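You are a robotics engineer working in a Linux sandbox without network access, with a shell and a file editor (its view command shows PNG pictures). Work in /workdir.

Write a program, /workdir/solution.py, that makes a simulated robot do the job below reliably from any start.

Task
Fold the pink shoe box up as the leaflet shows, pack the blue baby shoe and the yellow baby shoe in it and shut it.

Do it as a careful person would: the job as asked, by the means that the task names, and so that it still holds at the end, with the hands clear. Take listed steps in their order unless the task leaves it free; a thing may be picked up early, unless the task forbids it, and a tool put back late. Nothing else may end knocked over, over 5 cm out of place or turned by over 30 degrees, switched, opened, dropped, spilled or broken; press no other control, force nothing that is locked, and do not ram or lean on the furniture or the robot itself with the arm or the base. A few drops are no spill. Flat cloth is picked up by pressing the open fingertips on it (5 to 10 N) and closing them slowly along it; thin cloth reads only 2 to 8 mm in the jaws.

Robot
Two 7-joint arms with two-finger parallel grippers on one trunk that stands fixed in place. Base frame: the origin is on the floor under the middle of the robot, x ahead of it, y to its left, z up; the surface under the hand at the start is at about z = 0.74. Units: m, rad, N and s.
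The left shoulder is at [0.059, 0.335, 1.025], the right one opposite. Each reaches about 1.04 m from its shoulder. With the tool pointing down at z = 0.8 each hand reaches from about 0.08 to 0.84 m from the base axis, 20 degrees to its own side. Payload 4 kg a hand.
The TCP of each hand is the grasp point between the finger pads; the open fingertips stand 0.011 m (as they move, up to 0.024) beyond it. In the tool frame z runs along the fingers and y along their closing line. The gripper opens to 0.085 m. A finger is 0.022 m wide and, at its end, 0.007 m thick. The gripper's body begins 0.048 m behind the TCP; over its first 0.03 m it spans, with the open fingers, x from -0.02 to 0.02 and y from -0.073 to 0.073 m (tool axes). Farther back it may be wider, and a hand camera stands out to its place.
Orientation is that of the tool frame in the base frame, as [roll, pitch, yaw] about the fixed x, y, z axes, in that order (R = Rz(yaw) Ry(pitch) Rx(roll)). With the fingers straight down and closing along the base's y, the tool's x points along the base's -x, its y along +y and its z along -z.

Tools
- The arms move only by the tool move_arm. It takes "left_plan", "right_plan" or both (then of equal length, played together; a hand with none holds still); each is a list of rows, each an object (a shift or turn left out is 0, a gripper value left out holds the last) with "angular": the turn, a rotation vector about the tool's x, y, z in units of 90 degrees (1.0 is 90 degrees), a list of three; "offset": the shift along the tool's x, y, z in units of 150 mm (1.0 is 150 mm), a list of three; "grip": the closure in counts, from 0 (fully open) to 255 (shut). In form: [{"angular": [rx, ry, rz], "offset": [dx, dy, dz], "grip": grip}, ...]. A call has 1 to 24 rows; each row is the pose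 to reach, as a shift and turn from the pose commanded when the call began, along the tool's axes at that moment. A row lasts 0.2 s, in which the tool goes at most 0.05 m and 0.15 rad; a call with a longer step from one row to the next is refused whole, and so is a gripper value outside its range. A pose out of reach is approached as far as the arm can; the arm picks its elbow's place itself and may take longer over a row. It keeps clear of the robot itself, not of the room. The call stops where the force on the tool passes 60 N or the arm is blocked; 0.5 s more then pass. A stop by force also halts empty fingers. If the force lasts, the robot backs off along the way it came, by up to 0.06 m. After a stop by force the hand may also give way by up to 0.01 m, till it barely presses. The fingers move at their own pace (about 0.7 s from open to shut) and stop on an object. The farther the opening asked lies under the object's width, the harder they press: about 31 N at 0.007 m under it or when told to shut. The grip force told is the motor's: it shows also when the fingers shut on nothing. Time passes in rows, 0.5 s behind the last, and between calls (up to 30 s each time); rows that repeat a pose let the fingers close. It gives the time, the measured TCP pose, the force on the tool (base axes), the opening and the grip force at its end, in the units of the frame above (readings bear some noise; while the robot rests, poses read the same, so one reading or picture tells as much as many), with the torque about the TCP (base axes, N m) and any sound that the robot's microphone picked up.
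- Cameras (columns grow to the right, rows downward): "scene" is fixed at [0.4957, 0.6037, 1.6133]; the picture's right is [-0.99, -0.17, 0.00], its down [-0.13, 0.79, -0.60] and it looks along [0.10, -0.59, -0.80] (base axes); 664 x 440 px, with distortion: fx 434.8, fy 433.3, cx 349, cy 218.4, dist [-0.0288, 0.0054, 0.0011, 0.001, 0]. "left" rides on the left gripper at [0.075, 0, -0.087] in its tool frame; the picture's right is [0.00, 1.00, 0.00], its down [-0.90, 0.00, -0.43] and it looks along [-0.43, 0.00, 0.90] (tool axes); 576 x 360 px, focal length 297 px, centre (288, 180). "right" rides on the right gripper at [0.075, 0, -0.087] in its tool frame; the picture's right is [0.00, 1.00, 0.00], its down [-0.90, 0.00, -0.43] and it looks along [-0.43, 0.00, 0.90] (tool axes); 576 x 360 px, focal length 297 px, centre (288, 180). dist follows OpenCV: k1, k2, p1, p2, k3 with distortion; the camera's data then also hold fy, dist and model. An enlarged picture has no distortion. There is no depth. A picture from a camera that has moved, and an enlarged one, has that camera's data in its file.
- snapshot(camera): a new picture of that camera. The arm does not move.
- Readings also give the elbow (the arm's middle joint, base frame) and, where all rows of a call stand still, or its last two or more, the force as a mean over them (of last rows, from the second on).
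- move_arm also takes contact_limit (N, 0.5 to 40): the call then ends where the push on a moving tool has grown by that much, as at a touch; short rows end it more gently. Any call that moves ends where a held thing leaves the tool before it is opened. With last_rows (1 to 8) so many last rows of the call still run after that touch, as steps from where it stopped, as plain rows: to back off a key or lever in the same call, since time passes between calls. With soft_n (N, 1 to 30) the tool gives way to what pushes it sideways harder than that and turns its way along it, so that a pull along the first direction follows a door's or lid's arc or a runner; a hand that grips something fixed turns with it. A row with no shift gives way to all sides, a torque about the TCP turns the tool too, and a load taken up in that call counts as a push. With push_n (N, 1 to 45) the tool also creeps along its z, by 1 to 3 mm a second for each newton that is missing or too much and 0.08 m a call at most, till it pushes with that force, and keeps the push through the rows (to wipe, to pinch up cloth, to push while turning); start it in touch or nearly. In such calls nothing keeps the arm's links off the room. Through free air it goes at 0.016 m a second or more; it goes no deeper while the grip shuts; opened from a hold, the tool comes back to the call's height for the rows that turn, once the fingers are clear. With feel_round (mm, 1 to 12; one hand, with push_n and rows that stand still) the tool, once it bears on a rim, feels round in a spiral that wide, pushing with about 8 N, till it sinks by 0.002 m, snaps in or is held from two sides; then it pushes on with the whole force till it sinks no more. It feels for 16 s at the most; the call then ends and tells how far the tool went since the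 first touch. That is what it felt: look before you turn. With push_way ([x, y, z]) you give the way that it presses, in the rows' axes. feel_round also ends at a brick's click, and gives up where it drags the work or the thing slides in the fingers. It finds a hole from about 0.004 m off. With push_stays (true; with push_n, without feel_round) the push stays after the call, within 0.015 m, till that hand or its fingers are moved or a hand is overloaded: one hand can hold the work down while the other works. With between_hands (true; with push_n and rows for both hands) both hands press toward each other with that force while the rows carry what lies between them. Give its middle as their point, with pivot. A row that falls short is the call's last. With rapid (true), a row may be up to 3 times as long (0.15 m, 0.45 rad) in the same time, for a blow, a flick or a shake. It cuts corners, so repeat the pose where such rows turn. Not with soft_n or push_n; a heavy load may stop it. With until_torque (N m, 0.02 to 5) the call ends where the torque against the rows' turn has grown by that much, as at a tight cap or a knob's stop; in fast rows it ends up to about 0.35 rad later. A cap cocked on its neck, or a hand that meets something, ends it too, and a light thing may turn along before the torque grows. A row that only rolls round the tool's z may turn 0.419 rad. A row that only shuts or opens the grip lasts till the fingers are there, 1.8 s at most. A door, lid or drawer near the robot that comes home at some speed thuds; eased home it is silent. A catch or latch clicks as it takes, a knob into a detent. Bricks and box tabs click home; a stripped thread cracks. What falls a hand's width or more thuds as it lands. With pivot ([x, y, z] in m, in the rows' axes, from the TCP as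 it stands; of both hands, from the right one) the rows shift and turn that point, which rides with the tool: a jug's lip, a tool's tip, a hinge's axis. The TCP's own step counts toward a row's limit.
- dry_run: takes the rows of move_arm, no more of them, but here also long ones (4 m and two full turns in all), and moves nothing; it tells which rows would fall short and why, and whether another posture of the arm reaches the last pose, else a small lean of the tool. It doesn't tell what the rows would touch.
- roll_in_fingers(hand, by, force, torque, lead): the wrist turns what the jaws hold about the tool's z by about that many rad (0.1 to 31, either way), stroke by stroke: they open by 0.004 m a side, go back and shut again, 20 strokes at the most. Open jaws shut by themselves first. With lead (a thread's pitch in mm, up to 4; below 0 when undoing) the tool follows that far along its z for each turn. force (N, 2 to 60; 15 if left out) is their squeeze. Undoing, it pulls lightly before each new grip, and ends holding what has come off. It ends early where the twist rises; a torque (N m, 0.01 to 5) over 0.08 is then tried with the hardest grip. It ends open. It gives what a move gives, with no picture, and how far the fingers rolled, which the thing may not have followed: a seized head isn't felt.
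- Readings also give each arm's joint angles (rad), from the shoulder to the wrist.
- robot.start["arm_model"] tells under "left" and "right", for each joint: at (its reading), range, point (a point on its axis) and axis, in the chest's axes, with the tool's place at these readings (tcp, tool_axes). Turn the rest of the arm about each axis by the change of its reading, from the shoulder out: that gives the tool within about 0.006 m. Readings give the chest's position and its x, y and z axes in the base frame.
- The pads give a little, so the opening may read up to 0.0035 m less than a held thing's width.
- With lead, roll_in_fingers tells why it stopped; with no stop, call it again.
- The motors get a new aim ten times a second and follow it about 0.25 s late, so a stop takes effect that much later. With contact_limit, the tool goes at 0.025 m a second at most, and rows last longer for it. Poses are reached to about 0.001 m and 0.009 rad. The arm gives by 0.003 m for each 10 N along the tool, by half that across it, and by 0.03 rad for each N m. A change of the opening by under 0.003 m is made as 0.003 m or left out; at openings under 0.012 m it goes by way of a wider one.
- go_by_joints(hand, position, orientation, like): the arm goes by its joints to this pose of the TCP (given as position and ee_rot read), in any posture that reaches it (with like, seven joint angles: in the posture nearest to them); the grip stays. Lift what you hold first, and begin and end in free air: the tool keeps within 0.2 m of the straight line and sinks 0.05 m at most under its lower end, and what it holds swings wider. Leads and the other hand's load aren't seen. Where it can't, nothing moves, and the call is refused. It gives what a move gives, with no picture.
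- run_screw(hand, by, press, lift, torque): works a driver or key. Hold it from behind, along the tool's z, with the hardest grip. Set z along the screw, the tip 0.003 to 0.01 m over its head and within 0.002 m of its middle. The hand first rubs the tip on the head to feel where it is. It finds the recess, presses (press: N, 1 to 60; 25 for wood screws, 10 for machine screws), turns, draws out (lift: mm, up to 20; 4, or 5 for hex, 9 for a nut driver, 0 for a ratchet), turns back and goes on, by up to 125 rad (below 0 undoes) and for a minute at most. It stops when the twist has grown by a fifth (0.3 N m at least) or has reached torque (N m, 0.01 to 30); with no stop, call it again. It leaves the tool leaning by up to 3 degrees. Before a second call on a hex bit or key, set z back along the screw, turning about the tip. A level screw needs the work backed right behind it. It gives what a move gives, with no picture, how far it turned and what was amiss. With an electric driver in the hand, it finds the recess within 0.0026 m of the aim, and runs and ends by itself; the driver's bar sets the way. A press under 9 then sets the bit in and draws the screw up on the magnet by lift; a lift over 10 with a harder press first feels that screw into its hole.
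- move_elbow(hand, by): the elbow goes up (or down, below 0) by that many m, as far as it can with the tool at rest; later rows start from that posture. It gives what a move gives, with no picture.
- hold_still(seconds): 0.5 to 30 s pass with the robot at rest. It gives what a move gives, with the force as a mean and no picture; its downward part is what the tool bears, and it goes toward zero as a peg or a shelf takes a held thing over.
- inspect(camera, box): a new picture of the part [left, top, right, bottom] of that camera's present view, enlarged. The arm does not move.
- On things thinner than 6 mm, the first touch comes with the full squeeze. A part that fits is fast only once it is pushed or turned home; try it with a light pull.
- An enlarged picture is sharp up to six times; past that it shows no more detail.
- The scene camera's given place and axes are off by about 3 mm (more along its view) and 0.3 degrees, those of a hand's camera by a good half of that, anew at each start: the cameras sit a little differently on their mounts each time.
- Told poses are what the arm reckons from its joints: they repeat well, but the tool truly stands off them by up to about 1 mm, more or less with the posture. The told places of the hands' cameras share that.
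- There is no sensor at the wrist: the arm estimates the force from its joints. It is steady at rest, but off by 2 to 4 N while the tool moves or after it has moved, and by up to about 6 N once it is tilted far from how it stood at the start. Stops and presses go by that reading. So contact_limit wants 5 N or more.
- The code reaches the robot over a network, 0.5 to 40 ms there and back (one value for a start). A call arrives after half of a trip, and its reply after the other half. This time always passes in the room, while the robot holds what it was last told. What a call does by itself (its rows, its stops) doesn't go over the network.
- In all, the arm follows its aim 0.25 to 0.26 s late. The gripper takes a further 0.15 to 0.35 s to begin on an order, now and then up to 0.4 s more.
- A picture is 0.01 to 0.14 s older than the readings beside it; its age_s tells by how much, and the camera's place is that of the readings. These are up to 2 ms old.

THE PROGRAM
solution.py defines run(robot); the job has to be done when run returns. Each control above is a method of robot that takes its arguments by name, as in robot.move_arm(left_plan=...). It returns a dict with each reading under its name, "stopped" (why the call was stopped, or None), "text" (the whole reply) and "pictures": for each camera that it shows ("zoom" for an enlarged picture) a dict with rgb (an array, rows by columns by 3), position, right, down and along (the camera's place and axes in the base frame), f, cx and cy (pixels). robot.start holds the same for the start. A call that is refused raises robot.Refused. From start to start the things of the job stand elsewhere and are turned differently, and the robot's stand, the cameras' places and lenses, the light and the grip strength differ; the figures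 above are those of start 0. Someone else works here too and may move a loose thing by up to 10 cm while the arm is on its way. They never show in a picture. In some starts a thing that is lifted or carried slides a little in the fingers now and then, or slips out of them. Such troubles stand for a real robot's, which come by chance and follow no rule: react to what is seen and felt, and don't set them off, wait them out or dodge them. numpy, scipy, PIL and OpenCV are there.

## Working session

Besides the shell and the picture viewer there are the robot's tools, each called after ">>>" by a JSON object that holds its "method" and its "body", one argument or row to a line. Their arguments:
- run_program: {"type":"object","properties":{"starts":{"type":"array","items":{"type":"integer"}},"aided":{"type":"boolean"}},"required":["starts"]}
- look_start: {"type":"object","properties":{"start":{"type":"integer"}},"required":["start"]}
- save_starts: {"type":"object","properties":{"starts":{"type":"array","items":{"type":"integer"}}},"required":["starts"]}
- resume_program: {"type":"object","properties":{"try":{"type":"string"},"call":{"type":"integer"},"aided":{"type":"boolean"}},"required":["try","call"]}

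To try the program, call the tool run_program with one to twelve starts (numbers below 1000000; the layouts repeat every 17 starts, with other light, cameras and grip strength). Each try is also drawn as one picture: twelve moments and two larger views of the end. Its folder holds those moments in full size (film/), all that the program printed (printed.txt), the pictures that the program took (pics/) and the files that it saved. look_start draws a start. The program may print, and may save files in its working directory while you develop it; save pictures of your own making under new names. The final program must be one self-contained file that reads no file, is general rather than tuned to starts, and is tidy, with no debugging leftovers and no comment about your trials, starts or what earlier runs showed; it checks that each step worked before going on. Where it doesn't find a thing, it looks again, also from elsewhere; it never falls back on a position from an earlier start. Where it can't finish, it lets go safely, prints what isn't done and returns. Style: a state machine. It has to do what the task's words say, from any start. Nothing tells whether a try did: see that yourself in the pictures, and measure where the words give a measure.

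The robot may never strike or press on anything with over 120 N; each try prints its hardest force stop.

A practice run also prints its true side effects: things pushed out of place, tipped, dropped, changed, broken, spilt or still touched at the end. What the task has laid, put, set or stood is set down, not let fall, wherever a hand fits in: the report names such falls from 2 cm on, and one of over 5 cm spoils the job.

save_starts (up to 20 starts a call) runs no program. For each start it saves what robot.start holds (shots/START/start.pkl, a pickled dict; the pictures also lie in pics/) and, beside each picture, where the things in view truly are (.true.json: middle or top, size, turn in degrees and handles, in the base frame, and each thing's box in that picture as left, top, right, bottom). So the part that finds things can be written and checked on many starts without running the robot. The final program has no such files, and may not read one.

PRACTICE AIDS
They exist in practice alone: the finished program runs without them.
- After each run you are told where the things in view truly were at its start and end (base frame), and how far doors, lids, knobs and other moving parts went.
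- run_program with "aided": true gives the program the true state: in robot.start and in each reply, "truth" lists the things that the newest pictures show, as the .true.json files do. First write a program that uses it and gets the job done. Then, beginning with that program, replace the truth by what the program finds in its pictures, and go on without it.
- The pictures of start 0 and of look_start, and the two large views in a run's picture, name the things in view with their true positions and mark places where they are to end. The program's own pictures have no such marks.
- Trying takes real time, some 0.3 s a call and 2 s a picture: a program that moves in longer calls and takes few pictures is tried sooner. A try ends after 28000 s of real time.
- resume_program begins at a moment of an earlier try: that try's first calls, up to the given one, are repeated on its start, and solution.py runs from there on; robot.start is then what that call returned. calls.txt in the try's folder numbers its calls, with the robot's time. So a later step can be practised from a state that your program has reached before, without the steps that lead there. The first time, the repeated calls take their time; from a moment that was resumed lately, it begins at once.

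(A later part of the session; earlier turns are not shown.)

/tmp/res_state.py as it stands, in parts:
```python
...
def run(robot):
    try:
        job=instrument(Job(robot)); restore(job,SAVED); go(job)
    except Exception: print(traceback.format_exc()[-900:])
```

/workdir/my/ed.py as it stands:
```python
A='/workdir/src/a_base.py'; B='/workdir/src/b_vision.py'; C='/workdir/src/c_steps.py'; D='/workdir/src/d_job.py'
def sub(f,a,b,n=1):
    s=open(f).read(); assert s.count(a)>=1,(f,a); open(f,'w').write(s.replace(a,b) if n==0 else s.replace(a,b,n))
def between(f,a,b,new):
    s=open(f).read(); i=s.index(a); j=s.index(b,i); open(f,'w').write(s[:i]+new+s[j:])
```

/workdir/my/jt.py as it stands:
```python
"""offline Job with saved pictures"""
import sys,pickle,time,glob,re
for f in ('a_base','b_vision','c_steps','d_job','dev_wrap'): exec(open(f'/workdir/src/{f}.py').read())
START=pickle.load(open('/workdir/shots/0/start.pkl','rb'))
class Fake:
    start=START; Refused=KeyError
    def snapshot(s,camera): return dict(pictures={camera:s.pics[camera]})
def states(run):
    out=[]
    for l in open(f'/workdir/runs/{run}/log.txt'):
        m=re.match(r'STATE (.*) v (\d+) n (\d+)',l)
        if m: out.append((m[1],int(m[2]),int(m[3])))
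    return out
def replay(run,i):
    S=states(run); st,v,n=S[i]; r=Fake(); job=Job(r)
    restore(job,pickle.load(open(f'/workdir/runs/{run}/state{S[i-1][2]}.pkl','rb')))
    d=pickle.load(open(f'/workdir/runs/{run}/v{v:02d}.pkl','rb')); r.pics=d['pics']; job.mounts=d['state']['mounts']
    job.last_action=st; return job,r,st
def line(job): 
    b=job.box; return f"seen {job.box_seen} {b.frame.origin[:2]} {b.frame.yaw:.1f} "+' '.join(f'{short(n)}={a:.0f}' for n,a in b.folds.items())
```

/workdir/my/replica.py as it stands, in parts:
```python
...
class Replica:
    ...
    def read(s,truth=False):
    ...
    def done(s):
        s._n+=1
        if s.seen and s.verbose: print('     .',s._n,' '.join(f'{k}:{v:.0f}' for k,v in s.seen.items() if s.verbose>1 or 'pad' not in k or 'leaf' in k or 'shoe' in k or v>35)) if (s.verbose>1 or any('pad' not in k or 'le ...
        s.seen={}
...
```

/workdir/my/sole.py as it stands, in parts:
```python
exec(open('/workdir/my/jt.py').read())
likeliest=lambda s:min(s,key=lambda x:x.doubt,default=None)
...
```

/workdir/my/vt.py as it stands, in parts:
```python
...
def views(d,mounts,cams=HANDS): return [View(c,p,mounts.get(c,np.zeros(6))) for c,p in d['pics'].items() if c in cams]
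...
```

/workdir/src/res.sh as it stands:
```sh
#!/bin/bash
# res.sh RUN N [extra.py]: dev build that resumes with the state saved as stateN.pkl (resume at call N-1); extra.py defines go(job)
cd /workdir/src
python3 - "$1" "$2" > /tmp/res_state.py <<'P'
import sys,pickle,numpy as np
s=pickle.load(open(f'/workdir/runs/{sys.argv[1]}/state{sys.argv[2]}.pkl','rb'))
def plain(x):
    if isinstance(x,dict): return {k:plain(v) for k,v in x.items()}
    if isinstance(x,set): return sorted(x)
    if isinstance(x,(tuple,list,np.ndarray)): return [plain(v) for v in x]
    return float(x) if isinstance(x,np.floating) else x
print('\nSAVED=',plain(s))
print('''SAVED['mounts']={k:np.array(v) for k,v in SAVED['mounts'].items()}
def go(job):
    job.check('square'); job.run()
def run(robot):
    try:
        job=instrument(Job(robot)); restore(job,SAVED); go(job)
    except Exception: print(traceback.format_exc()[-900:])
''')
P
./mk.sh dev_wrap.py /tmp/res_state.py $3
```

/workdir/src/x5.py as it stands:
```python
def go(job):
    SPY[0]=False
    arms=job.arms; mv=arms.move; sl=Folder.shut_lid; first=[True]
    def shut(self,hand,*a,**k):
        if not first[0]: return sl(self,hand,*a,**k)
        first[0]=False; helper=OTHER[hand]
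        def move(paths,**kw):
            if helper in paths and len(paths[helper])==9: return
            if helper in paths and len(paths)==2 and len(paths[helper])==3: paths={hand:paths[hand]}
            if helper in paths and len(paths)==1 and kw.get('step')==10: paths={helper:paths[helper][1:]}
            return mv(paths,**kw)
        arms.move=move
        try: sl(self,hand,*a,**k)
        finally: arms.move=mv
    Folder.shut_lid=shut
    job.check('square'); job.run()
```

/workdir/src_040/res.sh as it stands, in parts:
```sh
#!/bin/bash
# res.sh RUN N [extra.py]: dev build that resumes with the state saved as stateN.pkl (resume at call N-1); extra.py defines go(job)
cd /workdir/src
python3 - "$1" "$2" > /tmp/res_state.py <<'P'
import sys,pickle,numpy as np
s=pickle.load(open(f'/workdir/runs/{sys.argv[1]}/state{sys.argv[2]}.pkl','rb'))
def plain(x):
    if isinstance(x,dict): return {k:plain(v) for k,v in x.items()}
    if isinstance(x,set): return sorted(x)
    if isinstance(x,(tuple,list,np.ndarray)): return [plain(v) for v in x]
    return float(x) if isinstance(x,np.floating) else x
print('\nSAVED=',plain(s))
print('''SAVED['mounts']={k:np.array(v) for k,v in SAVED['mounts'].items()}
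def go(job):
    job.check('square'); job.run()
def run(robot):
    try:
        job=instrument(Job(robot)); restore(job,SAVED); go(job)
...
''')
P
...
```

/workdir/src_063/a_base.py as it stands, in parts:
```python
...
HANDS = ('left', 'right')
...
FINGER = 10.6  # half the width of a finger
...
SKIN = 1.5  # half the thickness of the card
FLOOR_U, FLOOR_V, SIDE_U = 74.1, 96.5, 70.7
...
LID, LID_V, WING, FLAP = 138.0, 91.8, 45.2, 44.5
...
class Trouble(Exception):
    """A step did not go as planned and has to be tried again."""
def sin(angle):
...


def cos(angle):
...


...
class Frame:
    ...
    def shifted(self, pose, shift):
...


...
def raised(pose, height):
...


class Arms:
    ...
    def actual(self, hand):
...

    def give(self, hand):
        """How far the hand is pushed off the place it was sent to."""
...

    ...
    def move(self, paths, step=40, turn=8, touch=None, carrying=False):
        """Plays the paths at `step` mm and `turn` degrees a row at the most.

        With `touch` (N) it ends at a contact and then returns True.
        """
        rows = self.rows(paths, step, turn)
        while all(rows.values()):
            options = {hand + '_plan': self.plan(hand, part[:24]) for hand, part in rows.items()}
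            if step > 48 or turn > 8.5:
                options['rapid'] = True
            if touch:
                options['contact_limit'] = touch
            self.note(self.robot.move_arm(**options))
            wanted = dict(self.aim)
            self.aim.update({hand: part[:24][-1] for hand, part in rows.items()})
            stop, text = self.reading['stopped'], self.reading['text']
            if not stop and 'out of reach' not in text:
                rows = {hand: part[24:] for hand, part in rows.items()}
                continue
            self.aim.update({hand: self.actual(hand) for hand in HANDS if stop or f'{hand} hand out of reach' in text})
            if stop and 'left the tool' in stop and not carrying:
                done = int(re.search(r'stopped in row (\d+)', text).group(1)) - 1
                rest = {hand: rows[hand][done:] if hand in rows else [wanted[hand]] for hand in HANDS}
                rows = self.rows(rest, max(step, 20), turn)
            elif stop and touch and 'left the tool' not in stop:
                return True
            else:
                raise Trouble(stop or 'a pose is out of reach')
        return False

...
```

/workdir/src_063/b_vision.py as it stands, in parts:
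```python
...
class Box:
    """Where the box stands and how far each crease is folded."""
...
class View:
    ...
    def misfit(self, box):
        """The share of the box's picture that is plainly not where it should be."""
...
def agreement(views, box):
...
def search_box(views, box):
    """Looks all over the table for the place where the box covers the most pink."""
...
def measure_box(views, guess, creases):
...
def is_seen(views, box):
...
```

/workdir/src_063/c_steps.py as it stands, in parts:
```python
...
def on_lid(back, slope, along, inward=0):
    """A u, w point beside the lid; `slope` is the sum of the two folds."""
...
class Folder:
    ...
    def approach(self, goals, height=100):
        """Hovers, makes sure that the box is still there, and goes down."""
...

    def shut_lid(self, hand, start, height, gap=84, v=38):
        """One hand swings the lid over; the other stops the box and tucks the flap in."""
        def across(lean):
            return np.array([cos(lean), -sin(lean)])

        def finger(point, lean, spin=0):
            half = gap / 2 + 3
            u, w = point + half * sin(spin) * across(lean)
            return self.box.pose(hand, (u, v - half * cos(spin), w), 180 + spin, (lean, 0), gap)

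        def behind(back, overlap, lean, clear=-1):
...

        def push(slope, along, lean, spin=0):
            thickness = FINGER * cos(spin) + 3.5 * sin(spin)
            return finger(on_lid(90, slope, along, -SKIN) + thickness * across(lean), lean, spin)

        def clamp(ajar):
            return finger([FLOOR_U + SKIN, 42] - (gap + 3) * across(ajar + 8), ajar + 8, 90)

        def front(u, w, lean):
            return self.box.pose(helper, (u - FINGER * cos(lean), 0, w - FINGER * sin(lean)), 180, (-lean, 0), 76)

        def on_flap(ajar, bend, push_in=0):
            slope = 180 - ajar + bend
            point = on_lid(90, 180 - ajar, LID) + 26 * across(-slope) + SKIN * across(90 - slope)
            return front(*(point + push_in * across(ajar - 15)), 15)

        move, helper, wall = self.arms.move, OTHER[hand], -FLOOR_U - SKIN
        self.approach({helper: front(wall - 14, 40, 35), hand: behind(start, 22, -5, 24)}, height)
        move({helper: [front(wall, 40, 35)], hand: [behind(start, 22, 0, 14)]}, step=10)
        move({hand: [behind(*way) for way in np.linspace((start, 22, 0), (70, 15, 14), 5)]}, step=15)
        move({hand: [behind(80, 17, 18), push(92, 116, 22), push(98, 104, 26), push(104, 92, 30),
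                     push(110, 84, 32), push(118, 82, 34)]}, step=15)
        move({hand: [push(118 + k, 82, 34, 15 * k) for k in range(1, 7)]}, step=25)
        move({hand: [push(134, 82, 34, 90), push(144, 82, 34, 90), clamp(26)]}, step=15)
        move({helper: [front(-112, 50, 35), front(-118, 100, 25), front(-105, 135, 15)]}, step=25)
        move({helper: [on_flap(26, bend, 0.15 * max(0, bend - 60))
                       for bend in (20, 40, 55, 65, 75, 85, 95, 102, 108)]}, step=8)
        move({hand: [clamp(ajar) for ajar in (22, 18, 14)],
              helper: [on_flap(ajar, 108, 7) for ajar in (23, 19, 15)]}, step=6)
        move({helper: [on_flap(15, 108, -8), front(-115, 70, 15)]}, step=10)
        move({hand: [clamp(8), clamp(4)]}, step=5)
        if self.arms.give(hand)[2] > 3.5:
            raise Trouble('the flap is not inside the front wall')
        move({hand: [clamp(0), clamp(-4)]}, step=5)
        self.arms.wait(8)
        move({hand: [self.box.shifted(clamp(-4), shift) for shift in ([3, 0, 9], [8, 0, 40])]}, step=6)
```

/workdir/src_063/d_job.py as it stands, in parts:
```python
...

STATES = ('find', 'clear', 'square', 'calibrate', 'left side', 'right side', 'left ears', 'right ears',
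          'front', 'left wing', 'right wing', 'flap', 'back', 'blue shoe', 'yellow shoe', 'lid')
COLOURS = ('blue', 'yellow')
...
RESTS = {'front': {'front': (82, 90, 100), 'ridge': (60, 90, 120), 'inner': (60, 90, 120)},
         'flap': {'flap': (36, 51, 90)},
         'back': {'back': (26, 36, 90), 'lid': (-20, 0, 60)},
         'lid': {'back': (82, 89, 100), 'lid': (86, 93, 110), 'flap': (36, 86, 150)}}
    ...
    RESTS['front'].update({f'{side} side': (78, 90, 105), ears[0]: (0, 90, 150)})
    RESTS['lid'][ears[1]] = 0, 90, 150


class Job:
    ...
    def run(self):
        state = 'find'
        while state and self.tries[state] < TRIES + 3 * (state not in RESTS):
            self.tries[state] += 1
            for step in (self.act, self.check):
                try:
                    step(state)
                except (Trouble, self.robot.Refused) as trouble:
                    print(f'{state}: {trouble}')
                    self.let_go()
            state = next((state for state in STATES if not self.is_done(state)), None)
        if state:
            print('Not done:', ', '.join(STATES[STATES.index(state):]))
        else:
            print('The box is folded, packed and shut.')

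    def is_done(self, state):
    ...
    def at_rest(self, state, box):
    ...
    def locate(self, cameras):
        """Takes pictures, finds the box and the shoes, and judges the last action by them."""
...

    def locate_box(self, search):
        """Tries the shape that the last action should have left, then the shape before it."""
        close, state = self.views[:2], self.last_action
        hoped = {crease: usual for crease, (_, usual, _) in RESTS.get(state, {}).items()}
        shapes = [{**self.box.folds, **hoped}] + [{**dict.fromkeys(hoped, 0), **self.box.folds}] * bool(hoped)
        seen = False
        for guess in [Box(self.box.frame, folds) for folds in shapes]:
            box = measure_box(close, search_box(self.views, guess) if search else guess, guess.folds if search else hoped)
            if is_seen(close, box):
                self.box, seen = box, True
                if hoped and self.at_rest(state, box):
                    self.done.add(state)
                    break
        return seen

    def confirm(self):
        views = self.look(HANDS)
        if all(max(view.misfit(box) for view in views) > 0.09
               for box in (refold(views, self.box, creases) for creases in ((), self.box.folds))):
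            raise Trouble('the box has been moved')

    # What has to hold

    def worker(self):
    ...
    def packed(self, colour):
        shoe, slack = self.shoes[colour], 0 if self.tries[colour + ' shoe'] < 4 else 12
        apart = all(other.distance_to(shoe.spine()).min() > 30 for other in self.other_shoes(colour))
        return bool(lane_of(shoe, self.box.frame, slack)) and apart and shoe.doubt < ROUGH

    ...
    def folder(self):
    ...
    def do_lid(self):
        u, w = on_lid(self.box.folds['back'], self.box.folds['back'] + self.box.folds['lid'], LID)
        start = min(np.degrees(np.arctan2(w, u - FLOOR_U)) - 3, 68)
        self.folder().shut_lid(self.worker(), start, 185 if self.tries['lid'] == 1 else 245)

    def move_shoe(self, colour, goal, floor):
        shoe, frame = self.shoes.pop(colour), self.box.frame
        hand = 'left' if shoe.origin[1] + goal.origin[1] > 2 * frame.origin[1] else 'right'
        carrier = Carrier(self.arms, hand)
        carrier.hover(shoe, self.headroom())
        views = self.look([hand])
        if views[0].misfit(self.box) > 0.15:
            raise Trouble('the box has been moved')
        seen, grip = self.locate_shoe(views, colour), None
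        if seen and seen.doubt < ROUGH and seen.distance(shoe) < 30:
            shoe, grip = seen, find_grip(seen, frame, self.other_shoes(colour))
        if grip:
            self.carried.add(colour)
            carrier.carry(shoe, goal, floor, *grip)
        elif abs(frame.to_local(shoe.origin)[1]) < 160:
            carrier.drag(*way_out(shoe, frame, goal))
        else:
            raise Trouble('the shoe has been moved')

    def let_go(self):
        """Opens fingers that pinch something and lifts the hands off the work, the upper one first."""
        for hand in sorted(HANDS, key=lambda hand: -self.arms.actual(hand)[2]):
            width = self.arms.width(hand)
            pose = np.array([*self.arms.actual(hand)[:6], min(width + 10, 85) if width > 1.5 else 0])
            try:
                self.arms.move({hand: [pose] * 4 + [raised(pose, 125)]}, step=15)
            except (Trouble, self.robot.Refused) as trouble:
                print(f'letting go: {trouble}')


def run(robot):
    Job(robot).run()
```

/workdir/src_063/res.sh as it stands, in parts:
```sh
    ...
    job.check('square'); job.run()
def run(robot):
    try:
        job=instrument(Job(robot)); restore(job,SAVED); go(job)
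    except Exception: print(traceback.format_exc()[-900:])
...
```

```bash
cd /workdir; python3 - <<'P'
exec(open('my/ed.py').read())
sub(C,'''    def shut_lid(self, hand, start, height, gap=84, v=38):
        """One hand swings the lid over; the other stops the box and tucks the flap in."""''','''    def shut_lid(self, hand, back, lid, height, gap=84, v=38):
        """One hand swings the lid over; the other stops the box and tucks the flap in.

        `back` and `lid` are the folds as they rest. A lid that has sprung open
        is already creased, so then the back wall is pushed up along with it.
        """''')
sub(C,'''        def front(u, w, lean):''','''        def feel(limit, obstacle):
            if np.linalg.norm(self.arms.give(hand)) > limit:
                raise Trouble(obstacle)

        def front(u, w, lean):''')
between(C,'''        self.approach({helper: front(wall - 14, 40, 35), hand: behind''','''        move({helper: [front(-112, 50, 35)''','''        if back + lid < 95:
            u, w = on_lid(back, back + lid, LID)
            start = min(np.degrees(np.arctan2(w, u - FLOOR_U)) - 3, 68)
            swing = [behind(start, 22, -5, 24), behind(start, 22, 0, 14),
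                     *(behind(*way) for way in np.linspace((start, 22, 0), (70, 15, 14), 5)),
                     behind(80, 17, 18), push(92, 116, 22), push(98, 104, 26), push(104, 92, 30), push(110, 84, 32)]
            spin = [*(push(118 + k, 82, 34, 15 * k) for k in range(7)), push(134, 82, 34, 90), push(144, 82, 34, 90)]
        else:
            u, w = on_lid(back, back + lid, 66)
            swing = [finger(np.array([at, w]), lean, 90) for at, lean in ((u + 24, 22), (u + 12, 30), (75, 48), (51, 55))]
            spin = [clamp(47), clamp(38)]
        self.approach({helper: front(wall - 14, 40, 35), hand: swing[0]}, height)
        move({helper: [front(wall, 40, 35)], hand: [swing[1]]}, step=10)
        for path, step in ((swing[2:] + spin[:1], 15), (spin[1:-2], 25), (spin[-2:] + [clamp(26)], 15)):
            move({hand: path}, step=step)
            feel(9, 'the lid is caught on a wall')
''')
sub(C,'''        if self.arms.give(hand)[2] > 3.5:
            raise Trouble('the flap is not inside the front wall')
        move({hand: [clamp(0), clamp(-4)]}, step=5)
''','''        feel(3.5, 'the flap stands on the front wall')
        move({hand: [clamp(0), clamp(-4)]}, step=5)
        feel(4.8, 'the flap lies outside the front wall')
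''')
between(D,'''        u, w = on_lid(self.box.folds['back']''','''    def move_shoe''','''        back, lid = self.box.folds['back'], self.box.folds['lid']
        self.folder().shut_lid(self.worker(), back, lid, 185 if self.tries['lid'] == 1 else 245)

''')
between(D,'''    def locate_box(self, search):''','''    def confirm(self):''','''    def locate_box(self, search):
        """Tries the shape that the last action should have left, then those that it may have left."""
        close, state = self.views[:2], self.last_action
        hoped = {crease: usual for crease, (_, usual, _) in RESTS.get(state, {}).items()}
        shapes = [{**self.box.folds, **hoped}]
        if hoped:
            shapes.append({**dict.fromkeys(hoped, 0), **self.box.folds})
        if state == 'lid':
            shapes.append({**shapes[0], **SPRUNG_OPEN})
        seen = []
        for guess in [Box(self.box.frame, folds) for folds in shapes]:
            start, creases = (search_box(self.views, guess), guess.folds) if search else (guess, hoped)
            box = measure_box(close, start, creases)
            if is_seen(close, box):
                if hoped and self.at_rest(state, box):
                    self.done.add(state)
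                    seen = [box]
                    break
                seen.append(box)
        self.box = max(seen, key=lambda box: agreement(close, box), default=self.box)
        return bool(seen)

''')
sub(D,'''    RESTS['lid'][ears[1]] = 0, 90, 150
''','''    RESTS['lid'][ears[1]] = 0, 90, 150
SPRUNG_OPEN = {'back': 52, 'lid': 55, 'flap': 40}
''')
P
cat > /tmp/t.py <<'P'
exec(open('/workdir/my/jt.py').read())
for i in (2,3,4,5):
    job,r,st=replay('064_start70',i); t=time.time(); job.locate(HANDS); print(st,line(job),int(agreement(job.views[:2],job.box)),[round(v.misfit(job.box),3) for v in job.views],round(time.time()-t,1))
P
python3 /tmp/t.py
```

```text
lid seen True [387.4 -26.9] -2.4 LS=90 LFE=90 LBE=88 RS=89 RFE=90 RBE=88 front=89 ridge=86 inner=86 LW=96 RW=93 flap=16 back=52 lid=55 60275 [np.float64(0.0), np.float64(0.0)] 6.4
lid seen True [388.4 -27.1] -2.3 LS=90 LFE=90 LBE=89 RS=90 RFE=90 RBE=89 front=88 ridge=85 inner=85 LW=96 RW=93 flap=12 back=51 lid=57 60479 [np.float64(0.0), np.float64(0.0)] 6.5
lid seen True [388.5 -27.1] -2.3 back=51 lid=57 flap=11 LBE=90 RBE=89 LS=90 LFE=89 RS=90 RFE=89 front=87 ridge=85 inner=85 LW=96 RW=94 60270 [np.float64(0.0), np.float64(0.0)] 6.5
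lid seen True [388.4 -27.1] -2.3 back=51 lid=56 flap=12 LBE=90 RBE=89 LS=90 LFE=89 RS=90 RFE=89 front=87 ridge=84 inner=84 LW=96 RW=94 60733 [np.float64(0.0), np.float64(0.0)] 6.6
```

```bash
cd /workdir; python3 - <<'P'
exec(open('my/ed.py').read())
between(C,'''        if back + lid < 95:''','''        move({helper: [front(-112, 50, 35)''','''        if back + lid < 95:
            u, w = on_lid(back, back + lid, LID)
            start = min(np.degrees(np.arctan2(w, u - FLOOR_U)) - 3, 68)
            clear, near = behind(start, 22, -5, 24), behind(start, 22, 0, 14)
            strokes = ([behind(*way) for way in np.linspace((start, 22, 0), (70, 15, 14), 5)],
                       [behind(80, 17, 18), push(92, 116, 22), push(98, 104, 26), push(104, 92, 30),
                        push(110, 84, 32), push(118, 82, 34)],
                       [push(118 + k, 82, 34, 15 * k) for k in range(1, 7)],
                       [push(134, 82, 34, 90), push(144, 82, 34, 90), clamp(26)])
        else:
            u, w = on_lid(back, back + lid, 66)
            clear, near = finger([u + 24, w], 22, 90), finger([u + 12, w], 30, 90)
            strokes = [finger([75, w], 48, 90), finger([51, w], 55, 90), clamp(47)], [clamp(38), clamp(26)]
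        self.approach({helper: front(wall - 14, 40, 35), hand: clear}, height)
        move({helper: [front(wall, 40, 35)], hand: [near]}, step=10)
        for stroke in strokes:
            move({hand: stroke}, step=15)
            feel(9, 'the lid is caught on a wall')
''')
P
cd src; ./res.sh 063_start70 220 x5.py
```

```text
(no output)
```

>>> {"method": "resume_program", "body": {
  "try": "063_start70",
  "call": 219,
  "aided": true
}}

```text
start 70: the program ran to its end; ended at 488 s after 59 calls; force stops 5, the hardest at 79 N; side effects: green bench is still touched; picture: runs/065_start70/film.png
truly, at the start (base frame, m): pink shoe box middle [0.393, -0.05, 0.741], turned -82.0 degrees; blue baby shoe middle [0.386, 0.227, 0.755], turned 92.0 degrees; pink shoe box inside top [0.395, -0.049, 0.743], turned -82.0 degrees; yellow baby shoe middle [0.396, -0.303, 0.755], turned 90.0 degrees; pink shoe box right back ear middle [0.51, -0.157, 0.741], turned to 0.0 degrees (shut 90.0, open 0.0); pink shoe box left back ear middle [0.474, 0.087, 0.741], turned to 0.0 degrees (shut 90.0, open 0.0); pink shoe box right side middle [0.411, -0.171, 0.741], turned to 0.0 degrees (shut 90.0, open 0.0); pink shoe box left lid wing middle [0.574, 0.09, 0.741], turned to 0.0 degrees (shut 90.0, open 0.0); pink shoe box right lid wing middle [0.607, -0.132, 0.741], turned to 0.0 degrees (shut 90.0, open 0.0); pink shoe box left side middle [0.375, 0.072, 0.741], turned to 0.0 degrees (shut 90.0, open 0.0); pink shoe box right front ear middle [0.312, -0.186, 0.741], turned to -0.0 degrees (shut 90.0, open 0.0); pink shoe box back wall middle [0.493, -0.035, 0.741], turned to -0.0 degrees (shut 90.0, open 0.0); pink shoe box lid middle [0.587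, -0.021, 0.741], turned to 0.0 degrees (shut 90.0, open 0.0); duster middle [0.514, 0.455, 0.759], its own corners [[0.583, 0.5, 0.741], [0.562, 0.426, 0.758], [0.424, 0.404, 0.741], [0.427, 0.487, 0.751]], 24% lying open; pink shoe box lid flap middle [0.677, -0.008, 0.741], turned to 0.0 degrees (shut 90.0, open 0.0); pink shoe box left front ear middle [0.276, 0.058, 0.741], turned to -0.0 degrees (shut 90.0, open 0.0)
truly, at the end (base frame, m): pink shoe box middle [0.394, -0.029, 0.741], turned -91.0 degrees; blue baby shoe middle [0.395, 0.009, 0.757], turned -3.0 degrees; pink shoe box inside top [0.396, -0.029, 0.743], turned -91.0 degrees; yellow baby shoe middle [0.395, -0.068, 0.758], turned 177.0 degrees; pink shoe box front wall middle [0.32, -0.028, 0.768], turned to 89.5 degrees (shut 90.0, open 0.0); pink shoe box inner wall middle [0.327, -0.028, 0.768], turned to 87.1 degrees (shut 90.0, open 0.0); pink shoe box wall top middle [0.323, -0.028, 0.794], turned to 92.1 degrees (shut 90.0, open 0.0); pink shoe box lid flap middle [0.46, -0.031, 0.936], turned to 18.4 degrees (shut 90.0, open 0.0); pink shoe box lid middle [0.487, -0.031, 0.85], turned to 51.8 degrees (shut 90.0, open 0.0); pink shoe box right lid wing middle [0.465, -0.121, 0.849], turned to 93.7 degrees (shut 90.0, open 0.0); pink shoe box right side middle [0.392, -0.126, 0.768], turned to 89.5 degrees (shut 90.0, open 0.0); pink shoe box left side middle [0.396, 0.067, 0.768], turned to 89.5 degrees (shut 90.0, open 0.0); pink shoe box left lid wing middle [0.468, 0.059, 0.849], turned to 95.4 degrees (shut 90.0, open 0.0); pink shoe box right back ear middle [0.465, -0.098, 0.768], turned to 86.9 degrees (shut 90.0, open 0.0); pink shoe box back wall middle [0.485, -0.031, 0.762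], turned to 50.8 degrees (shut 90.0, open 0.0); pink shoe box left back ear middle [0.468, 0.037, 0.768], turned to 86.9 degrees (shut 90.0, open 0.0)
truly, parts that move: pink shoe box right back ear turns from 90 (shut) to 0 (open) degrees: 0 at the start, 0 to 90 on the way, 86.9 at the end; pink shoe box left back ear turns from 90 (shut) to 0 (open) degrees: 0 at the start, 0 to 90 on the way, 86.9 at the end; pink shoe box right side turns from 90 (shut) to 0 (open) degrees: 0 at the start, 0 to 89.5 on the way, 89.5 at the end; pink shoe box left lid wing turns from 90 (shut) to 0 (open) degrees: 0 at the start, 0 to 95.6 on the way, 95.4 at the end; pink shoe box right lid wing turns from 90 (shut) to 0 (open) degrees: 0 at the start, 0 to 93.7 on the way, 93.7 at the end; pink shoe box left side turns from 90 (shut) to 0 (open) degrees: 0 at the start, 0 to 89.5 on the way, 89.5 at the end; pink shoe box right front ear turns from 90 (shut) to 0 (open) degrees: -0 at the start, -0 to -0 on the way, -0 at the end; pink shoe box back wall turns from 90 (shut) to 0 (open) degrees: -0 at the start, -0 to 90.5 on the way, 50.8 at the end
lid: the flap lies outside the front wall
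lid: a pose is out of reach
letting go: a pose is out of reach
lid: a pose is out of reach
letting go: a pose is out of reach
find: a pose is out of reach
letting go: stopped in row 9 (left hand): the force on the tool passed its limit at 78 N (the readings are from after the stop); the commanded pose is now the measured one
find: a pose is out of reach
letting go: stopped in row 6 (left hand): the force on the tool passed its limit at 79 N (the readings are from after the stop); the commanded pose is now the measured one
find: a pose is out of reach
letting go: stopped in row 6 (left hand): the force on the tool passed its limit at 75 N (the readings are from after the stop); the commanded pose is now the measured one
find: a pose is out of reach
letting go: stopped in row 6 (left hand): the force on the tool passed its limit at 74 N (the readings are from after the stop); the commanded pose is now the measured one
find: a pose is out of reach
letting go: stopped in row 6 (left hand): the force on the tool passed its limit at 64 N (the readings are from after the stop); the commanded pose is now the measured one
find: a pose is out of reach
letting go: a pose is out of reach
Not done: find, clear, square, calibrate, left side, right side, left ears, right ears, front, left wing, right wing, flap, back, blue shoe, yellow shoe, lid
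```

```bash
cd /workdir; awk '/STATE find/{f=1} f{print}' runs/065_start70/log.txt | tail -n +17 | cut -c1-190 | head -50; tail -n +20 runs/065_start70/calls.txt | tail -42 | cut -c1-200 | head -30
```

```text
24 431.9 r q [423.1 -66.1 784.9  89.2   4.   -0.1  84. ] give [-1.  -0.1  6.5] w 85.0 F [-2.4 -3.  13.3] j [ 20  42 -22 100  16  46  40]
25 434.0 l q [264.4 -26.  865.  179.1 -15.2   0.3  85. ] give [-0.3 -0.2 -0.2] w 85.0 F [-1.6  0.7  0.3] j [ 38  32 -46 114  50  51  66]
26 436.3 r q [422.1 -66.  865.   89.4   4.8   0.1  85. ] give [-0.2 -0.3  0.1] w 84.7 F [-1.  -0.4  0.4] j [ 18  35 -25  96  13  56  43]
27 437.4 l q [264.4 -26.  985.  179.1 -15.2   0.3  85. ] give [-0.4 -0.3 -0. ] w 85.0 F [0.3 0.5 0.8] j [ 30  21 -55 103  35  67  83]
27 437.4 r q [422.1 -66.  985.   89.4   4.8   0.1  85. ] give [-0.1 -0.3  0.1] w 84.7 F [ 0.5 -0.7  0.1] j [ 17  27 -27  85   9  75  45]
28 439.4 l q [400.  102.4 985.  180.   10.    0.    0. ] give [-0.2  0.5 -0.7] w 0.0 F [-0.1  0.6  1.5] j [ -5  34 -58  85  21  83 126]
28 439.4 r q [ 400.  -157.6  985.   180.    10.     0.     0. ] give [ 0.  -0.6  0.1] w 0.0 F [ 1.4  0.2 -0.7] j [-21  52 -93  89  42  96 109]
LOOK 4 n 31 misfit before [0.208, 0.209]
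STATE lid v 4 n 31 t 441.8 seen True ok False [388.  -27.3] -2.0 LBE=89 RBE=89 front=88 flap=15 back=50 lid=53 b[ 0 42 -8] y[  0 -37   2] mis [0.0, 0.0] agr 68843
32 448.2 l q [289.8 -23.8 985.  178.  -35.    1.2  76. ] give [-0.1  0.3 -0.7] w 76.0 F [-0.5  2.7  0.5] j [ 53  17 -36 112  52  64  66]
32 448.2 r q [546.  -71.  985.   88.   22.   -0.8  84. ] give [ 0.   0.8 -0.6] w 84.0 F [ 0.  -0.5  0.7] j [ 26  54  14  34 -20 113  67]
LOOK 5 n 34 misfit before [0.0, 0.0]
35 450.0 l q [289.8 -23.8 773.9 178.  -35.    1.2  76. ] give [-0.4  0.  -0.6] w 76.0 F [-0.9  0.6  2.7] j [ 65  44 -24 125  85  51  22]
35 450.0 r q [546.  -71.  829.4  88.   22.   -0.8  84. ] give [-0.2 -0.3 -0.1] w 84.0 F [ 0.9 -1.3  0.6] j [ 27  60  12  52 -18  91  72]
36 451.1 l q [303.8 -24.3 773.9 178.  -35.    1.2  76. ] give [ 0.2  0.2 -0.5] w 76.0 F [-2.4  0.9 -1. ] j [ 63  44 -24 124  86  50  23]
36 451.1 r q [531.3 -70.5 823.7  88.   30.   -1.1  84. ] give [ 0.1  0.2 -0.3] w 84.0 F [-0.5 -0.9 -0.3] j [ 25  65  10  44 -20 100  71]
  TEXT 37 ['right hand out of reach, approached as far as the arm can: row 5 (row 5: joint 6 at its en']
37 453.4 r q [486.7 -68.9 812.3  87.9  48.9  -2.2  84. ] give [0. 0. 0.] w 84.0 F [ 1.4 -1.7  1.8] j [ 14  81 -31  28   5 118  56]
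  TEXT 38 ['right hand out of reach, approached as far as the arm can: row 6 (row 6: joint 6 at its en']
38 455.2 r q [487.2 -69.6 828.9  87.6  48.6  -2.5  85. ] give [0. 0. 0.] w 84.0 F [ 0.8 -2.3  1.5] j [ 14  79 -30  29   4 118  55]
39 457.9 l q [303.8 -24.3 865.  177.8 -34.9   1.2  85. ] give [-0.2  0.1  0. ] w 85.0 F [ 0.2 -0.5  0.3] j [ 58  31 -29 121  70  53  43]
  TEXT 40 ['right hand out of reach, approached as far as the arm can: row 1 (row 1: joint 6 at its en']
40 458.9 l q [303.8 -24.3 985.  177.8 -34.9   1.2  85. ] give [  0.1   0.2 -90.7] w 85.0 F [0.2 1.4 0.5] j [ 57  27 -31 120  65  55  49]
40 458.9 r q [487.9 -69.6 840.9  87.3  47.8  -3.1  85. ] give [0. 0. 0.] w 84.0 F [-1.  -0.9  0.5] j [ 14  77 -30  30   4 117  55]
STATE lid v 5 n 40 t 458.9 seen False ok False [388.  -27.3] -2.0  b[ 0 42 -8] y[  0 -37   2] mis [0.0, 0.0] agr 68843
41 461.6 l q [303.9 -24.1 894.3 177.8 -34.9   1.2  85. ] give [ -0.1   0.  -89.8] w 85.0 F [ 0.8  0.5 -1.7] j [ 62  40 -25 124  81  50  29]
  TEXT 42 ['right hand out of reach, approached as far as the arm can: row 6 (row 6: joint 6 at its en']
42 463.3 r q [489.1 -69.7 856.9  87.5  47.2  -3.1  85. ] give [0. 0. 0.] w 84.0 F [ 0.2 -0.5  0.4] j [ 14  76 -31  30   3 118  54]
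  TEXT 43 ['right hand out of reach, approached as far as the arm can: row 1 (row 1: joint 6 at its en']
43 464.0 l q [303.9 -24.1 985.  177.8 -34.9   1.2  85. ] give [   0.4   -0.1 -157.8] w 85.0 F [-0.1  1.   0.9] j [ 61  36 -26 123  77  51  34]
43 464.0 r q [490.9 -69.5 869.1  87.1  46.5  -3.9  85. ] give [0. 0. 0.] w 84.0 F [ 0.4 -0.4  1.2] j [ 13  74 -34  31   6 118  53]
44 465.5 r q [490.9 -69.5 869.1  87.1  46.5  -3.9  85. ] give [-0.1 -0.1 -0.4] w 84.0 F [ 0.4 -0.2  0.8] j [ 13  75 -34  31   6 118  53]
  TEXT 45 ['left hand out of reach, approached as far as the arm can: row 9 (row 9: the arm would meet', 'stopped in row 9 (left hand): the force on the tool passed its limit at 78 N (the re
45 467.8 l q [305.3 -25.6 747.  178.  -36.    1.3  85. ] give [0. 0. 0.] w 85.0 F [-4.4  2.3  6.3] j [ 65  49 -21 124  92  51  16]
STATE find v 5 n 45 t 467.8 seen False ok False [388.  -27.3] -2.0  b[ 0 42 -8] y[  0 -37   2] mis [0.0, 0.0] agr 68843
  TEXT 46 ['right hand out of reach, approached as far as the arm can: row 1 (row 1: joint 6 at its en']
46 468.7 l q [305.3 -25.6 985.  178.  -36.    1.3  85. ] give [  -0.4    0.4 -199.1] w 85.0 F [-1.2 -0.2  0.7] j [ 64  43 -23 124  85  51  23]
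46 468.7 r q [491.7 -69.5 874.   86.6  46.   -4.4  85. ] give [0. 0. 0.] w 84.0 F [-0.4 -1.7  0.2] j [ 12  74 -34  31   6 118  52]
47 470.2 r q [491.7 -69.5 874.   86.6  46.   -4.4  85. ] give [0.  0.1 0.1] w 84.0 F [-0.6 -1.9  0.1] j [ 12  74 -34  31   6 118  52]
  TEXT 48 ['left hand out of reach, approached as far as the arm can: row 6 (row 6: the arm would meet', 'stopped in row 6 (left hand): the force on the tool passed its limit at 79 N (the re
48 471.9 l q [306.1 -26.7 747.5 178.2 -37.2   1.3  85. ] give [0. 0. 0.] w 85.0 F [-1.6  0.3  3.6] j [ 66  50 -21 124  92  52  15]
STATE find v 5 n 48 t 471.9 seen False ok False [388.  -27.3] -2.0  b[ 0 42 -8] y[  0 -37   2] mis [0.0, 0.0] agr 68843
  TEXT 49 ['right hand out of reach, approached as far as the arm can: row 1 (row 1: joint 6 at its en']
49 472.8 l q [306.1 -26.7 985.  178.2 -37.2   1.3  85. ] give [   0.1    0.3 -198.8] w 85.0 F [-2.4  1.8  0.2] j [ 65  43 -23 124  86  52  22]
49 472.8 r q [493.2 -69.8 884.1  86.4  45.5  -5.1  85. ] give [0. 0. 0.] w 84.0 F [-0.3 -1.2  0.1] j [ 12  73 -35  32   5 117  52]
50 474.3 r q [493.2 -69.8 884.1  86.4  45.5  -5.1  85. ] give [ 0.   0.1 -0.1] w 84.0 F [-0.3 -1.3  0.4] j [ 12  73 -35  32   5 117  52]
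  TEXT 51 ['left hand out of reach, approached as far as the arm can: row 6 (row 6: the arm would meet', 'stopped in row 6 (left hand): the force on the tool passed its limit at 75 N (the re
51 476.0 l q [307.1 -27.5 747.5 178.4 -38.6   1.1  85. ] give [0. 0. 0.] w 85.0 F [-1.6  3.7  1.6] j [ 67  50 -21 124  93  53  13]
STATE find v 5 n 51 t 476.0 seen False ok False [388.  -27.3] -2.0  b[ 0 42 -8] y[  0 -37   2] mis [0.0, 0.0] agr 68843
  TEXT 52 ['right hand out of reach, approached as far as the arm can: row 1 (row 1: joint 6 at its en']
237 424.7 s move_arm
238 426.6 s move_arm
239 427.8 s move_arm
240 429.8 s move_arm
241 431.0 s move_arm
242 431.9 s move_arm
243 434.0 s move_arm
244 436.3 s move_arm
245 437.4 s move_arm
246 439.4 s move_arm
247 441.8 s go_by_joints
248 441.8 s snapshot
249 441.8 s snapshot
250 448.2 s move_arm
251 448.3 s snapshot
252 448.3 s snapshot
253 450.0 s move_arm
254 451.1 s move_arm
255 453.4 s move_arm
256 455.2 s move_arm
257 457.9 s move_arm
258 458.9 s move_arm
259 461.6 s move_arm
260 463.3 s move_arm
261 464.0 s move_arm
262 465.5 s move_arm
263 467.8 s move_arm
264 468.7 s move_arm
265 470.2 s move_arm
266 471.9 s move_arm
```

```bash
cd /workdir; python3 - <<'P'
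exec(open('my/ed.py').read())
sub(C,'''        def clamp(ajar):
            return finger([FLOOR_U + SKIN, 42] - (gap + 3) * across(ajar + 8), ajar + 8, 90)''','''        def clamp(ajar, rear_finger=(FLOOR_U + SKIN, 42)):
            return finger(rear_finger - (gap + 3) * across(ajar + 8), ajar + 8, 90)''')
sub(C,'''            strokes = [finger([75, w], 48, 90), finger([51, w], 55, 90), clamp(47)], [clamp(38), clamp(26)]''',
'''            strokes = ([finger([62, w], 39, 90), clamp(36, (98, 45)), clamp(36, (85, 46)), clamp(36)], [clamp(26)])''')
sub(A,'''for hand in HANDS if stop or f'{hand} hand out of reach' in text})''','''for hand in HANDS if stop or hand in rows})''')
between(D,'''    def let_go(self):''','''def run(robot):''','''    def let_go(self):
        """Opens fingers that pinch something and lifts the hands off the work, the upper one first.

        A hand that cannot rise as it leans is stood upright on the way.
        """
        for hand in sorted(HANDS, key=lambda hand: -self.arms.actual(hand)[2]):
            width = self.arms.width(hand)
            gap = min(width + 10, 85) if width > 1.5 else 0
            for lean_kept in (1, 0):
                here = np.array([*self.arms.actual(hand)[:6], gap])
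                above = raised(here, 125) * [1, 1, 1, 1, lean_kept, lean_kept, 1]
                try:
                    self.arms.move({hand: [here] * 4 + [above]}, step=15)
                    break
                except (Trouble, self.robot.Refused) as trouble:
                    print(f'letting go: {trouble}')


''')
sub(D,'''        if state:
            print('Not done:', ', '.join(STATES[STATES.index(state):]))''','''        if state:
            print(f'Gave up at "{state}". Not done:', ', '.join(step for step in WORK if not self.is_done(step)))''')
sub(D,'''STATES = ('find', 'clear', 'square', 'calibrate', 'left side', 'right side', 'left ears', 'right ears',
          'front', 'left wing', 'right wing', 'flap', 'back', 'blue shoe', 'yellow shoe', 'lid')''','''WORK = ('left side', 'right side', 'left ears', 'right ears', 'front', 'left wing', 'right wing', 'flap', 'back',
        'blue shoe', 'yellow shoe', 'lid')
STATES = ('find', 'clear', 'square', 'calibrate', *WORK)''')
sub(D,'''        shoe, slack = self.shoes[colour], 0''','''        if colour not in self.shoes:
            return False
        shoe, slack = self.shoes[colour], 0''')
P
cd src; ./res.sh 063_start70 220 x5.py
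```

```text
(no output)
```

>>> {"method": "resume_program", "body": {
  "try": "063_start70",
  "call": 219,
  "aided": true
}}

```text
start 70: the program ran to its end; ended at 550 s after 92 calls; force stops 0; side effects: none; picture: runs/066_start70/film.png
truly, at the start (base frame, m): pink shoe box middle [0.393, -0.05, 0.741], turned -82.0 degrees; blue baby shoe middle [0.386, 0.227, 0.755], turned 92.0 degrees; pink shoe box inside top [0.395, -0.049, 0.743], turned -82.0 degrees; yellow baby shoe middle [0.396, -0.303, 0.755], turned 90.0 degrees; pink shoe box right back ear middle [0.51, -0.157, 0.741], turned to 0.0 degrees (shut 90.0, open 0.0); pink shoe box left back ear middle [0.474, 0.087, 0.741], turned to 0.0 degrees (shut 90.0, open 0.0); pink shoe box right side middle [0.411, -0.171, 0.741], turned to 0.0 degrees (shut 90.0, open 0.0); pink shoe box left lid wing middle [0.574, 0.09, 0.741], turned to 0.0 degrees (shut 90.0, open 0.0); pink shoe box right lid wing middle [0.607, -0.132, 0.741], turned to 0.0 degrees (shut 90.0, open 0.0); pink shoe box left side middle [0.375, 0.072, 0.741], turned to 0.0 degrees (shut 90.0, open 0.0); pink shoe box right front ear middle [0.312, -0.186, 0.741], turned to -0.0 degrees (shut 90.0, open 0.0); pink shoe box back wall middle [0.493, -0.035, 0.741], turned to -0.0 degrees (shut 90.0, open 0.0); pink shoe box lid middle [0.587, -0.021, 0.741], turned to 0.0 degrees (shut 90.0, open 0.0); duster middle [0.514, 0.455, 0.759], its own corners [[0.583, 0.5, 0.741], [0.562, 0.426, 0.758], [0.424, 0.404, 0.741], [0.427, 0.487, 0.751]], 24% lying open; pink shoe box lid flap middle [0.677, -0.008, 0.741], turned to 0.0 degrees (shut 90.0, open 0.0); pink shoe box left front ear middle [0.276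, 0.058, 0.741], turned to -0.0 degrees (shut 90.0, open 0.0)
truly, at the end (base frame, m): pink shoe box middle [0.387, -0.026, 0.741], turned -90.0 degrees; blue baby shoe middle [0.387, 0.012, 0.757], turned -1.0 degrees; pink shoe box inside top [0.388, -0.026, 0.743], turned -90.0 degrees; yellow baby shoe middle [0.388, -0.066, 0.758], turned 178.0 degrees; pink shoe box lid flap middle [0.454, -0.027, 0.936], turned to 18.8 degrees (shut 90.0, open 0.0); pink shoe box right lid wing middle [0.459, -0.119, 0.849], turned to 90.1 degrees (shut 90.0, open 0.0); pink shoe box left lid wing middle [0.461, 0.064, 0.849], turned to 94.3 degrees (shut 90.0, open 0.0); pink shoe box lid middle [0.48, -0.027, 0.85], turned to 51.7 degrees (shut 90.0, open 0.0); pink shoe box right side middle [0.386, -0.123, 0.768], turned to 89.4 degrees (shut 90.0, open 0.0); pink shoe box left side middle [0.388, 0.07, 0.768], turned to 89.5 degrees (shut 90.0, open 0.0); pink shoe box right back ear middle [0.459, -0.094, 0.768], turned to 86.7 degrees (shut 90.0, open 0.0); pink shoe box left back ear middle [0.46, 0.041, 0.768], turned to 86.9 degrees (shut 90.0, open 0.0); pink shoe box wall top middle [0.316, -0.026, 0.794], turned to 90.6 degrees (shut 90.0, open 0.0); pink shoe box inner wall middle [0.32, -0.026, 0.768], turned to 88.7 degrees (shut 90.0, open 0.0); pink shoe box front wall middle [0.312, -0.026, 0.768], turned to 89.5 degrees (shut 90.0, open 0.0); pink shoe box back wall middle [0.478, -0.027, 0.762], turned to 50.5 degrees (shut 90.0, open 0.0)
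truly, parts that move: pink shoe box right back ear turns from 90 (shut) to 0 (open) degrees: 0 at the start, 0 to 96.2 on the way, 86.7 at the end; pink shoe box left back ear turns from 90 (shut) to 0 (open) degrees: 0 at the start, 0 to 97.3 on the way, 86.9 at the end; pink shoe box right side turns from 90 (shut) to 0 (open) degrees: 0 at the start, 0 to 89.6 on the way, 89.4 at the end; pink shoe box left lid wing turns from 90 (shut) to 0 (open) degrees: 0 at the start, 0 to 95.6 on the way, 94.3 at the end; pink shoe box right lid wing turns from 90 (shut) to 0 (open) degrees: 0 at the start, 0 to 93.7 on the way, 90.1 at the end; pink shoe box left side turns from 90 (shut) to 0 (open) degrees: 0 at the start, 0 to 89.6 on the way, 89.5 at the end; pink shoe box right front ear turns from 90 (shut) to 0 (open) degrees: -0 at the start, -0 to -0 on the way, -0 at the end; pink shoe box back wall turns from 90 (shut) to 0 (open) degrees: -0 at the start, -0 to 90.5 on the way, 50.5 at the end
lid: the flap lies outside the front wall
lid: the lid is caught on a wall
lid: the lid is caught on a wall
lid: the lid is caught on a wall
lid: the lid is caught on a wall
Gave up at "lid". Not done: lid
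```

```bash
cd /workdir; awk '/STATE lid v 4/{f=1} f{print}' runs/066_start70/log.txt | cut -c1-190 | head -30
```

```text
STATE lid v 4 n 31 t 441.7 seen True ok False [387.8 -26.9] -1.9 LBE=89 RBE=89 front=88 flap=148 back=50 lid=53 b[ 0 43 -8] y[  1 -38  -4] mis [0.0, 0.0] agr 67696
32 447.6 l q [289.6 -23.6 985.  178.1 -35.    1.2  76. ] give [ 0.2 -0.1  0. ] w 76.4 F [-0.7  1.   1.1] j [ 53  17 -37 111  52  65  66]
32 447.6 r q [545.3 -70.1 985.   88.1  22.   -0.7  84. ] give [ 0.4 -0.3 -0.9] w 84.4 F [ 0.  -0.9  0.1] j [ 27  55  14  33 -20 113  67]
LOOK 5 n 34 misfit before [0.119, 0.331]
35 452.9 l q [289.6 -23.6 773.9 178.1 -35.    1.2  76. ] give [ 0.1 -0.1 -0.3] w 76.4 F [-2.   1.2  1. ] j [ 65  44 -25 125  85  51  21]
35 452.9 r q [545.3 -70.1 829.6  88.1  22.   -0.7  84. ] give [ 0.8 -0.   0.8] w 84.7 F [-0.4 -0.7  0.2] j [ 27  60  12  51 -18  91  72]
36 453.9 l q [303.6 -24.1 773.9 178.1 -35.    1.2  76. ] give [ 0.3 -0.3 -0.6] w 76.4 F [-1.4 -0.2  0.3] j [ 63  44 -24 124  86  50  23]
36 453.9 r q [530.5 -69.6 824.   88.1  30.   -1.   84. ] give [0.7 0.  1. ] w 84.7 F [ 0.9 -1.8  0.2] j [ 25  65  10  43 -20 100  71]
37 456.3 r q [431.9 -66.4 811.2  88.1  44.   -1.5  84. ] give [12.1 -2.8 12. ] w 82.1 F [20.9 -3.9 18.9] j [ 25  65   8  55 -23 103  72]
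  TEXT 38 ['stopped in row 4 (left hand): the held thing left the tool; the commanded pose is now the ']
39 459.5 r q [444.  -69.1 865.   87.4  43.9  -2.2  85. ] give [-0.  -0.3 -0.1] w 85.0 F [-0.9 -0.6  0.2] j [ 25  61   8  54 -23 107  70]
40 462.2 l q [303.6 -24.  865.  178.  -34.8   1.3  85. ] give [-0.4 -0.  -0.2] w 85.0 F [0.3 0.4 0.3] j [ 58  31 -29 121  71  53  42]
41 464.7 l q [303.6 -24.  985.  178.  -34.8   1.3  85. ] give [ 0.2 -0.   0.4] w 85.0 F [ 0.3 -1.1  0.8] j [ 51  17 -36 112  52  62  67]
41 464.7 r q [444.  -69.1 985.   87.4  43.9  -2.2  85. ] give [ 0.1  0.3 -0.6] w 85.0 F [ 0.2 -1.8 -0.5] j [ 11  59 -36  44   1 117  46]
42 466.9 l q [397.8 103.1 985.  180.   10.    0.    0. ] give [-0.1 -0.2 -0.3] w 0.0 F [-0.2 -0.1  1.3] j [ -4  32 -55  85  19  82 128]
42 466.9 r q [ 397.8 -156.9  985.   180.    10.     0.     0. ] give [-0.5 -0.2 -1. ] w 0.0 F [ 0.9 -0.3  0.2] j [-19  35 -71  90  26  84 126]
LOOK 6 n 44 misfit before [0.0, 0.0]
STATE lid v 6 n 44 t 466.9 seen True ok False [390.5 -27.7] -2.9 flap=17 b[ 0 43 -8] y[  1 -38   2] mis [0.0, 0.0] agr 65356
45 473.3 l q [292.4 -22.7 985.  177.1 -35.    1.8  76. ] give [-0.3  0.  -0.1] w 76.0 F [1.2 0.6 0.6] j [ 54  16 -35 112  52  63  67]
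45 473.3 r q [545.2 -73.7 985.   87.1  22.   -1.1  84. ] give [-0.7  0.3 -1.1] w 84.4 F [-0.1 -0.6 -0.6] j [ 18  55 -16  34   2 111  57]
LOOK 7 n 47 misfit before [0.0, 0.0]
48 475.8 l q [292.4 -22.7 773.9 177.1 -35.    1.8  76. ] give [ 0.7 -0.9  0.8] w 76.0 F [-0.2  0.4  0.5] j [ 65  43 -23 125  86  50  21]
48 475.8 r q [545.2 -73.7 830.   87.1  22.   -1.1  84. ] give [-0.1  0.3 -0.7] w 84.4 F [ 0.1 -0.6  0.1] j [ 17  60 -16  52   3  89  59]
49 477.5 l q [306.3 -23.4 773.9 177.1 -35.    1.8  76. ] give [-0.3  0.1  0.5] w 76.0 F [-2.4 -1.3  0.8] j [ 64  43 -22 125  87  49  23]
49 477.5 r q [530.4 -73.  824.4  87.1  30.   -1.5  84. ] give [-0.5  0.2 -1.1] w 84.4 F [-0.7 -0.5  0.3] j [ 16  66 -17  44   1  98  60]
50 479.8 r q [433.9 -68.  811.2  87.1  43.9  -2.3  84. ] give [12.8 -2.6 11.6] w 82.1 F [22.  -4.6 20. ] j [ 14  66 -20  54  -4  99  58]
  TEXT 51 ['stopped in row 4 (left hand): the held thing left the tool; the commanded pose is now the ']
52 482.4 r q [446.7 -70.6 865.   86.4  43.7  -3.2  85. ] give [ 0.4 -0.   0.2] w 85.0 F [ 0.8 -1.  -0.1] j [ 14  63 -21  53  -5 103  57]
53 485.1 l q [306.5 -23.6 865.  177.2 -35.    1.7  85. ] give [-0.   0.2  0.7] w 85.0 F [-1.7  0.7 -1.4] j [ 59  30 -27 122  71  52  43]
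54 486.4 l q [306.5 -23.6 985.  177.2 -35.    1.7  85. ] give [-0.5 -0.7  0.7] w 85.0 F [ 0.4  0.7 -1.3] j [ 52  17 -34 112  52  61  69]
```

```bash
cd /workdir; python3 - <<'P'
exec(open('my/ed.py').read())
sub(C,'''        def push(slope, along, lean, spin=0):
            thickness = FINGER * cos(spin) + 3.5 * sin(spin)
            return finger(on_lid(90, slope, along, -SKIN) + thickness * across(lean), lean, spin)''','''        def push(slope, along, lean, spin=0, back=90):
            thickness = FINGER * cos(spin) + 3.5 * sin(spin)
            return finger(on_lid(back, slope, along, -SKIN) + thickness * across(lean), lean, spin)''')
between(C,'''            u, w = on_lid(back, back + lid, 66)''','''        self.approach({helper: front(wall - 14''','''            swing = [push(angle + lid + 4, 10, 24, 0, angle) for angle in np.linspace(back, 92, 6)]
            clear, near = (self.box.shifted(swing[0], [u, 0, 0]) for u in (16, 6))
            strokes = (swing, [push(154, 40, 24), push(156, 80, 24)],
                       [push(156, 80, 23, spin) for spin in range(15, 91, 15)],
                       [clamp(18, (86, 54)), clamp(26, (84, 40)), clamp(26)])
''')
sub(C,'''is already creased, so then the back wall is pushed up along with it.''','''is creased already: it is pushed at its crease, so that the back wall rises first.''')
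P
cd src; ./res.sh 063_start70 220 x5.py
```

```text
(no output)
```

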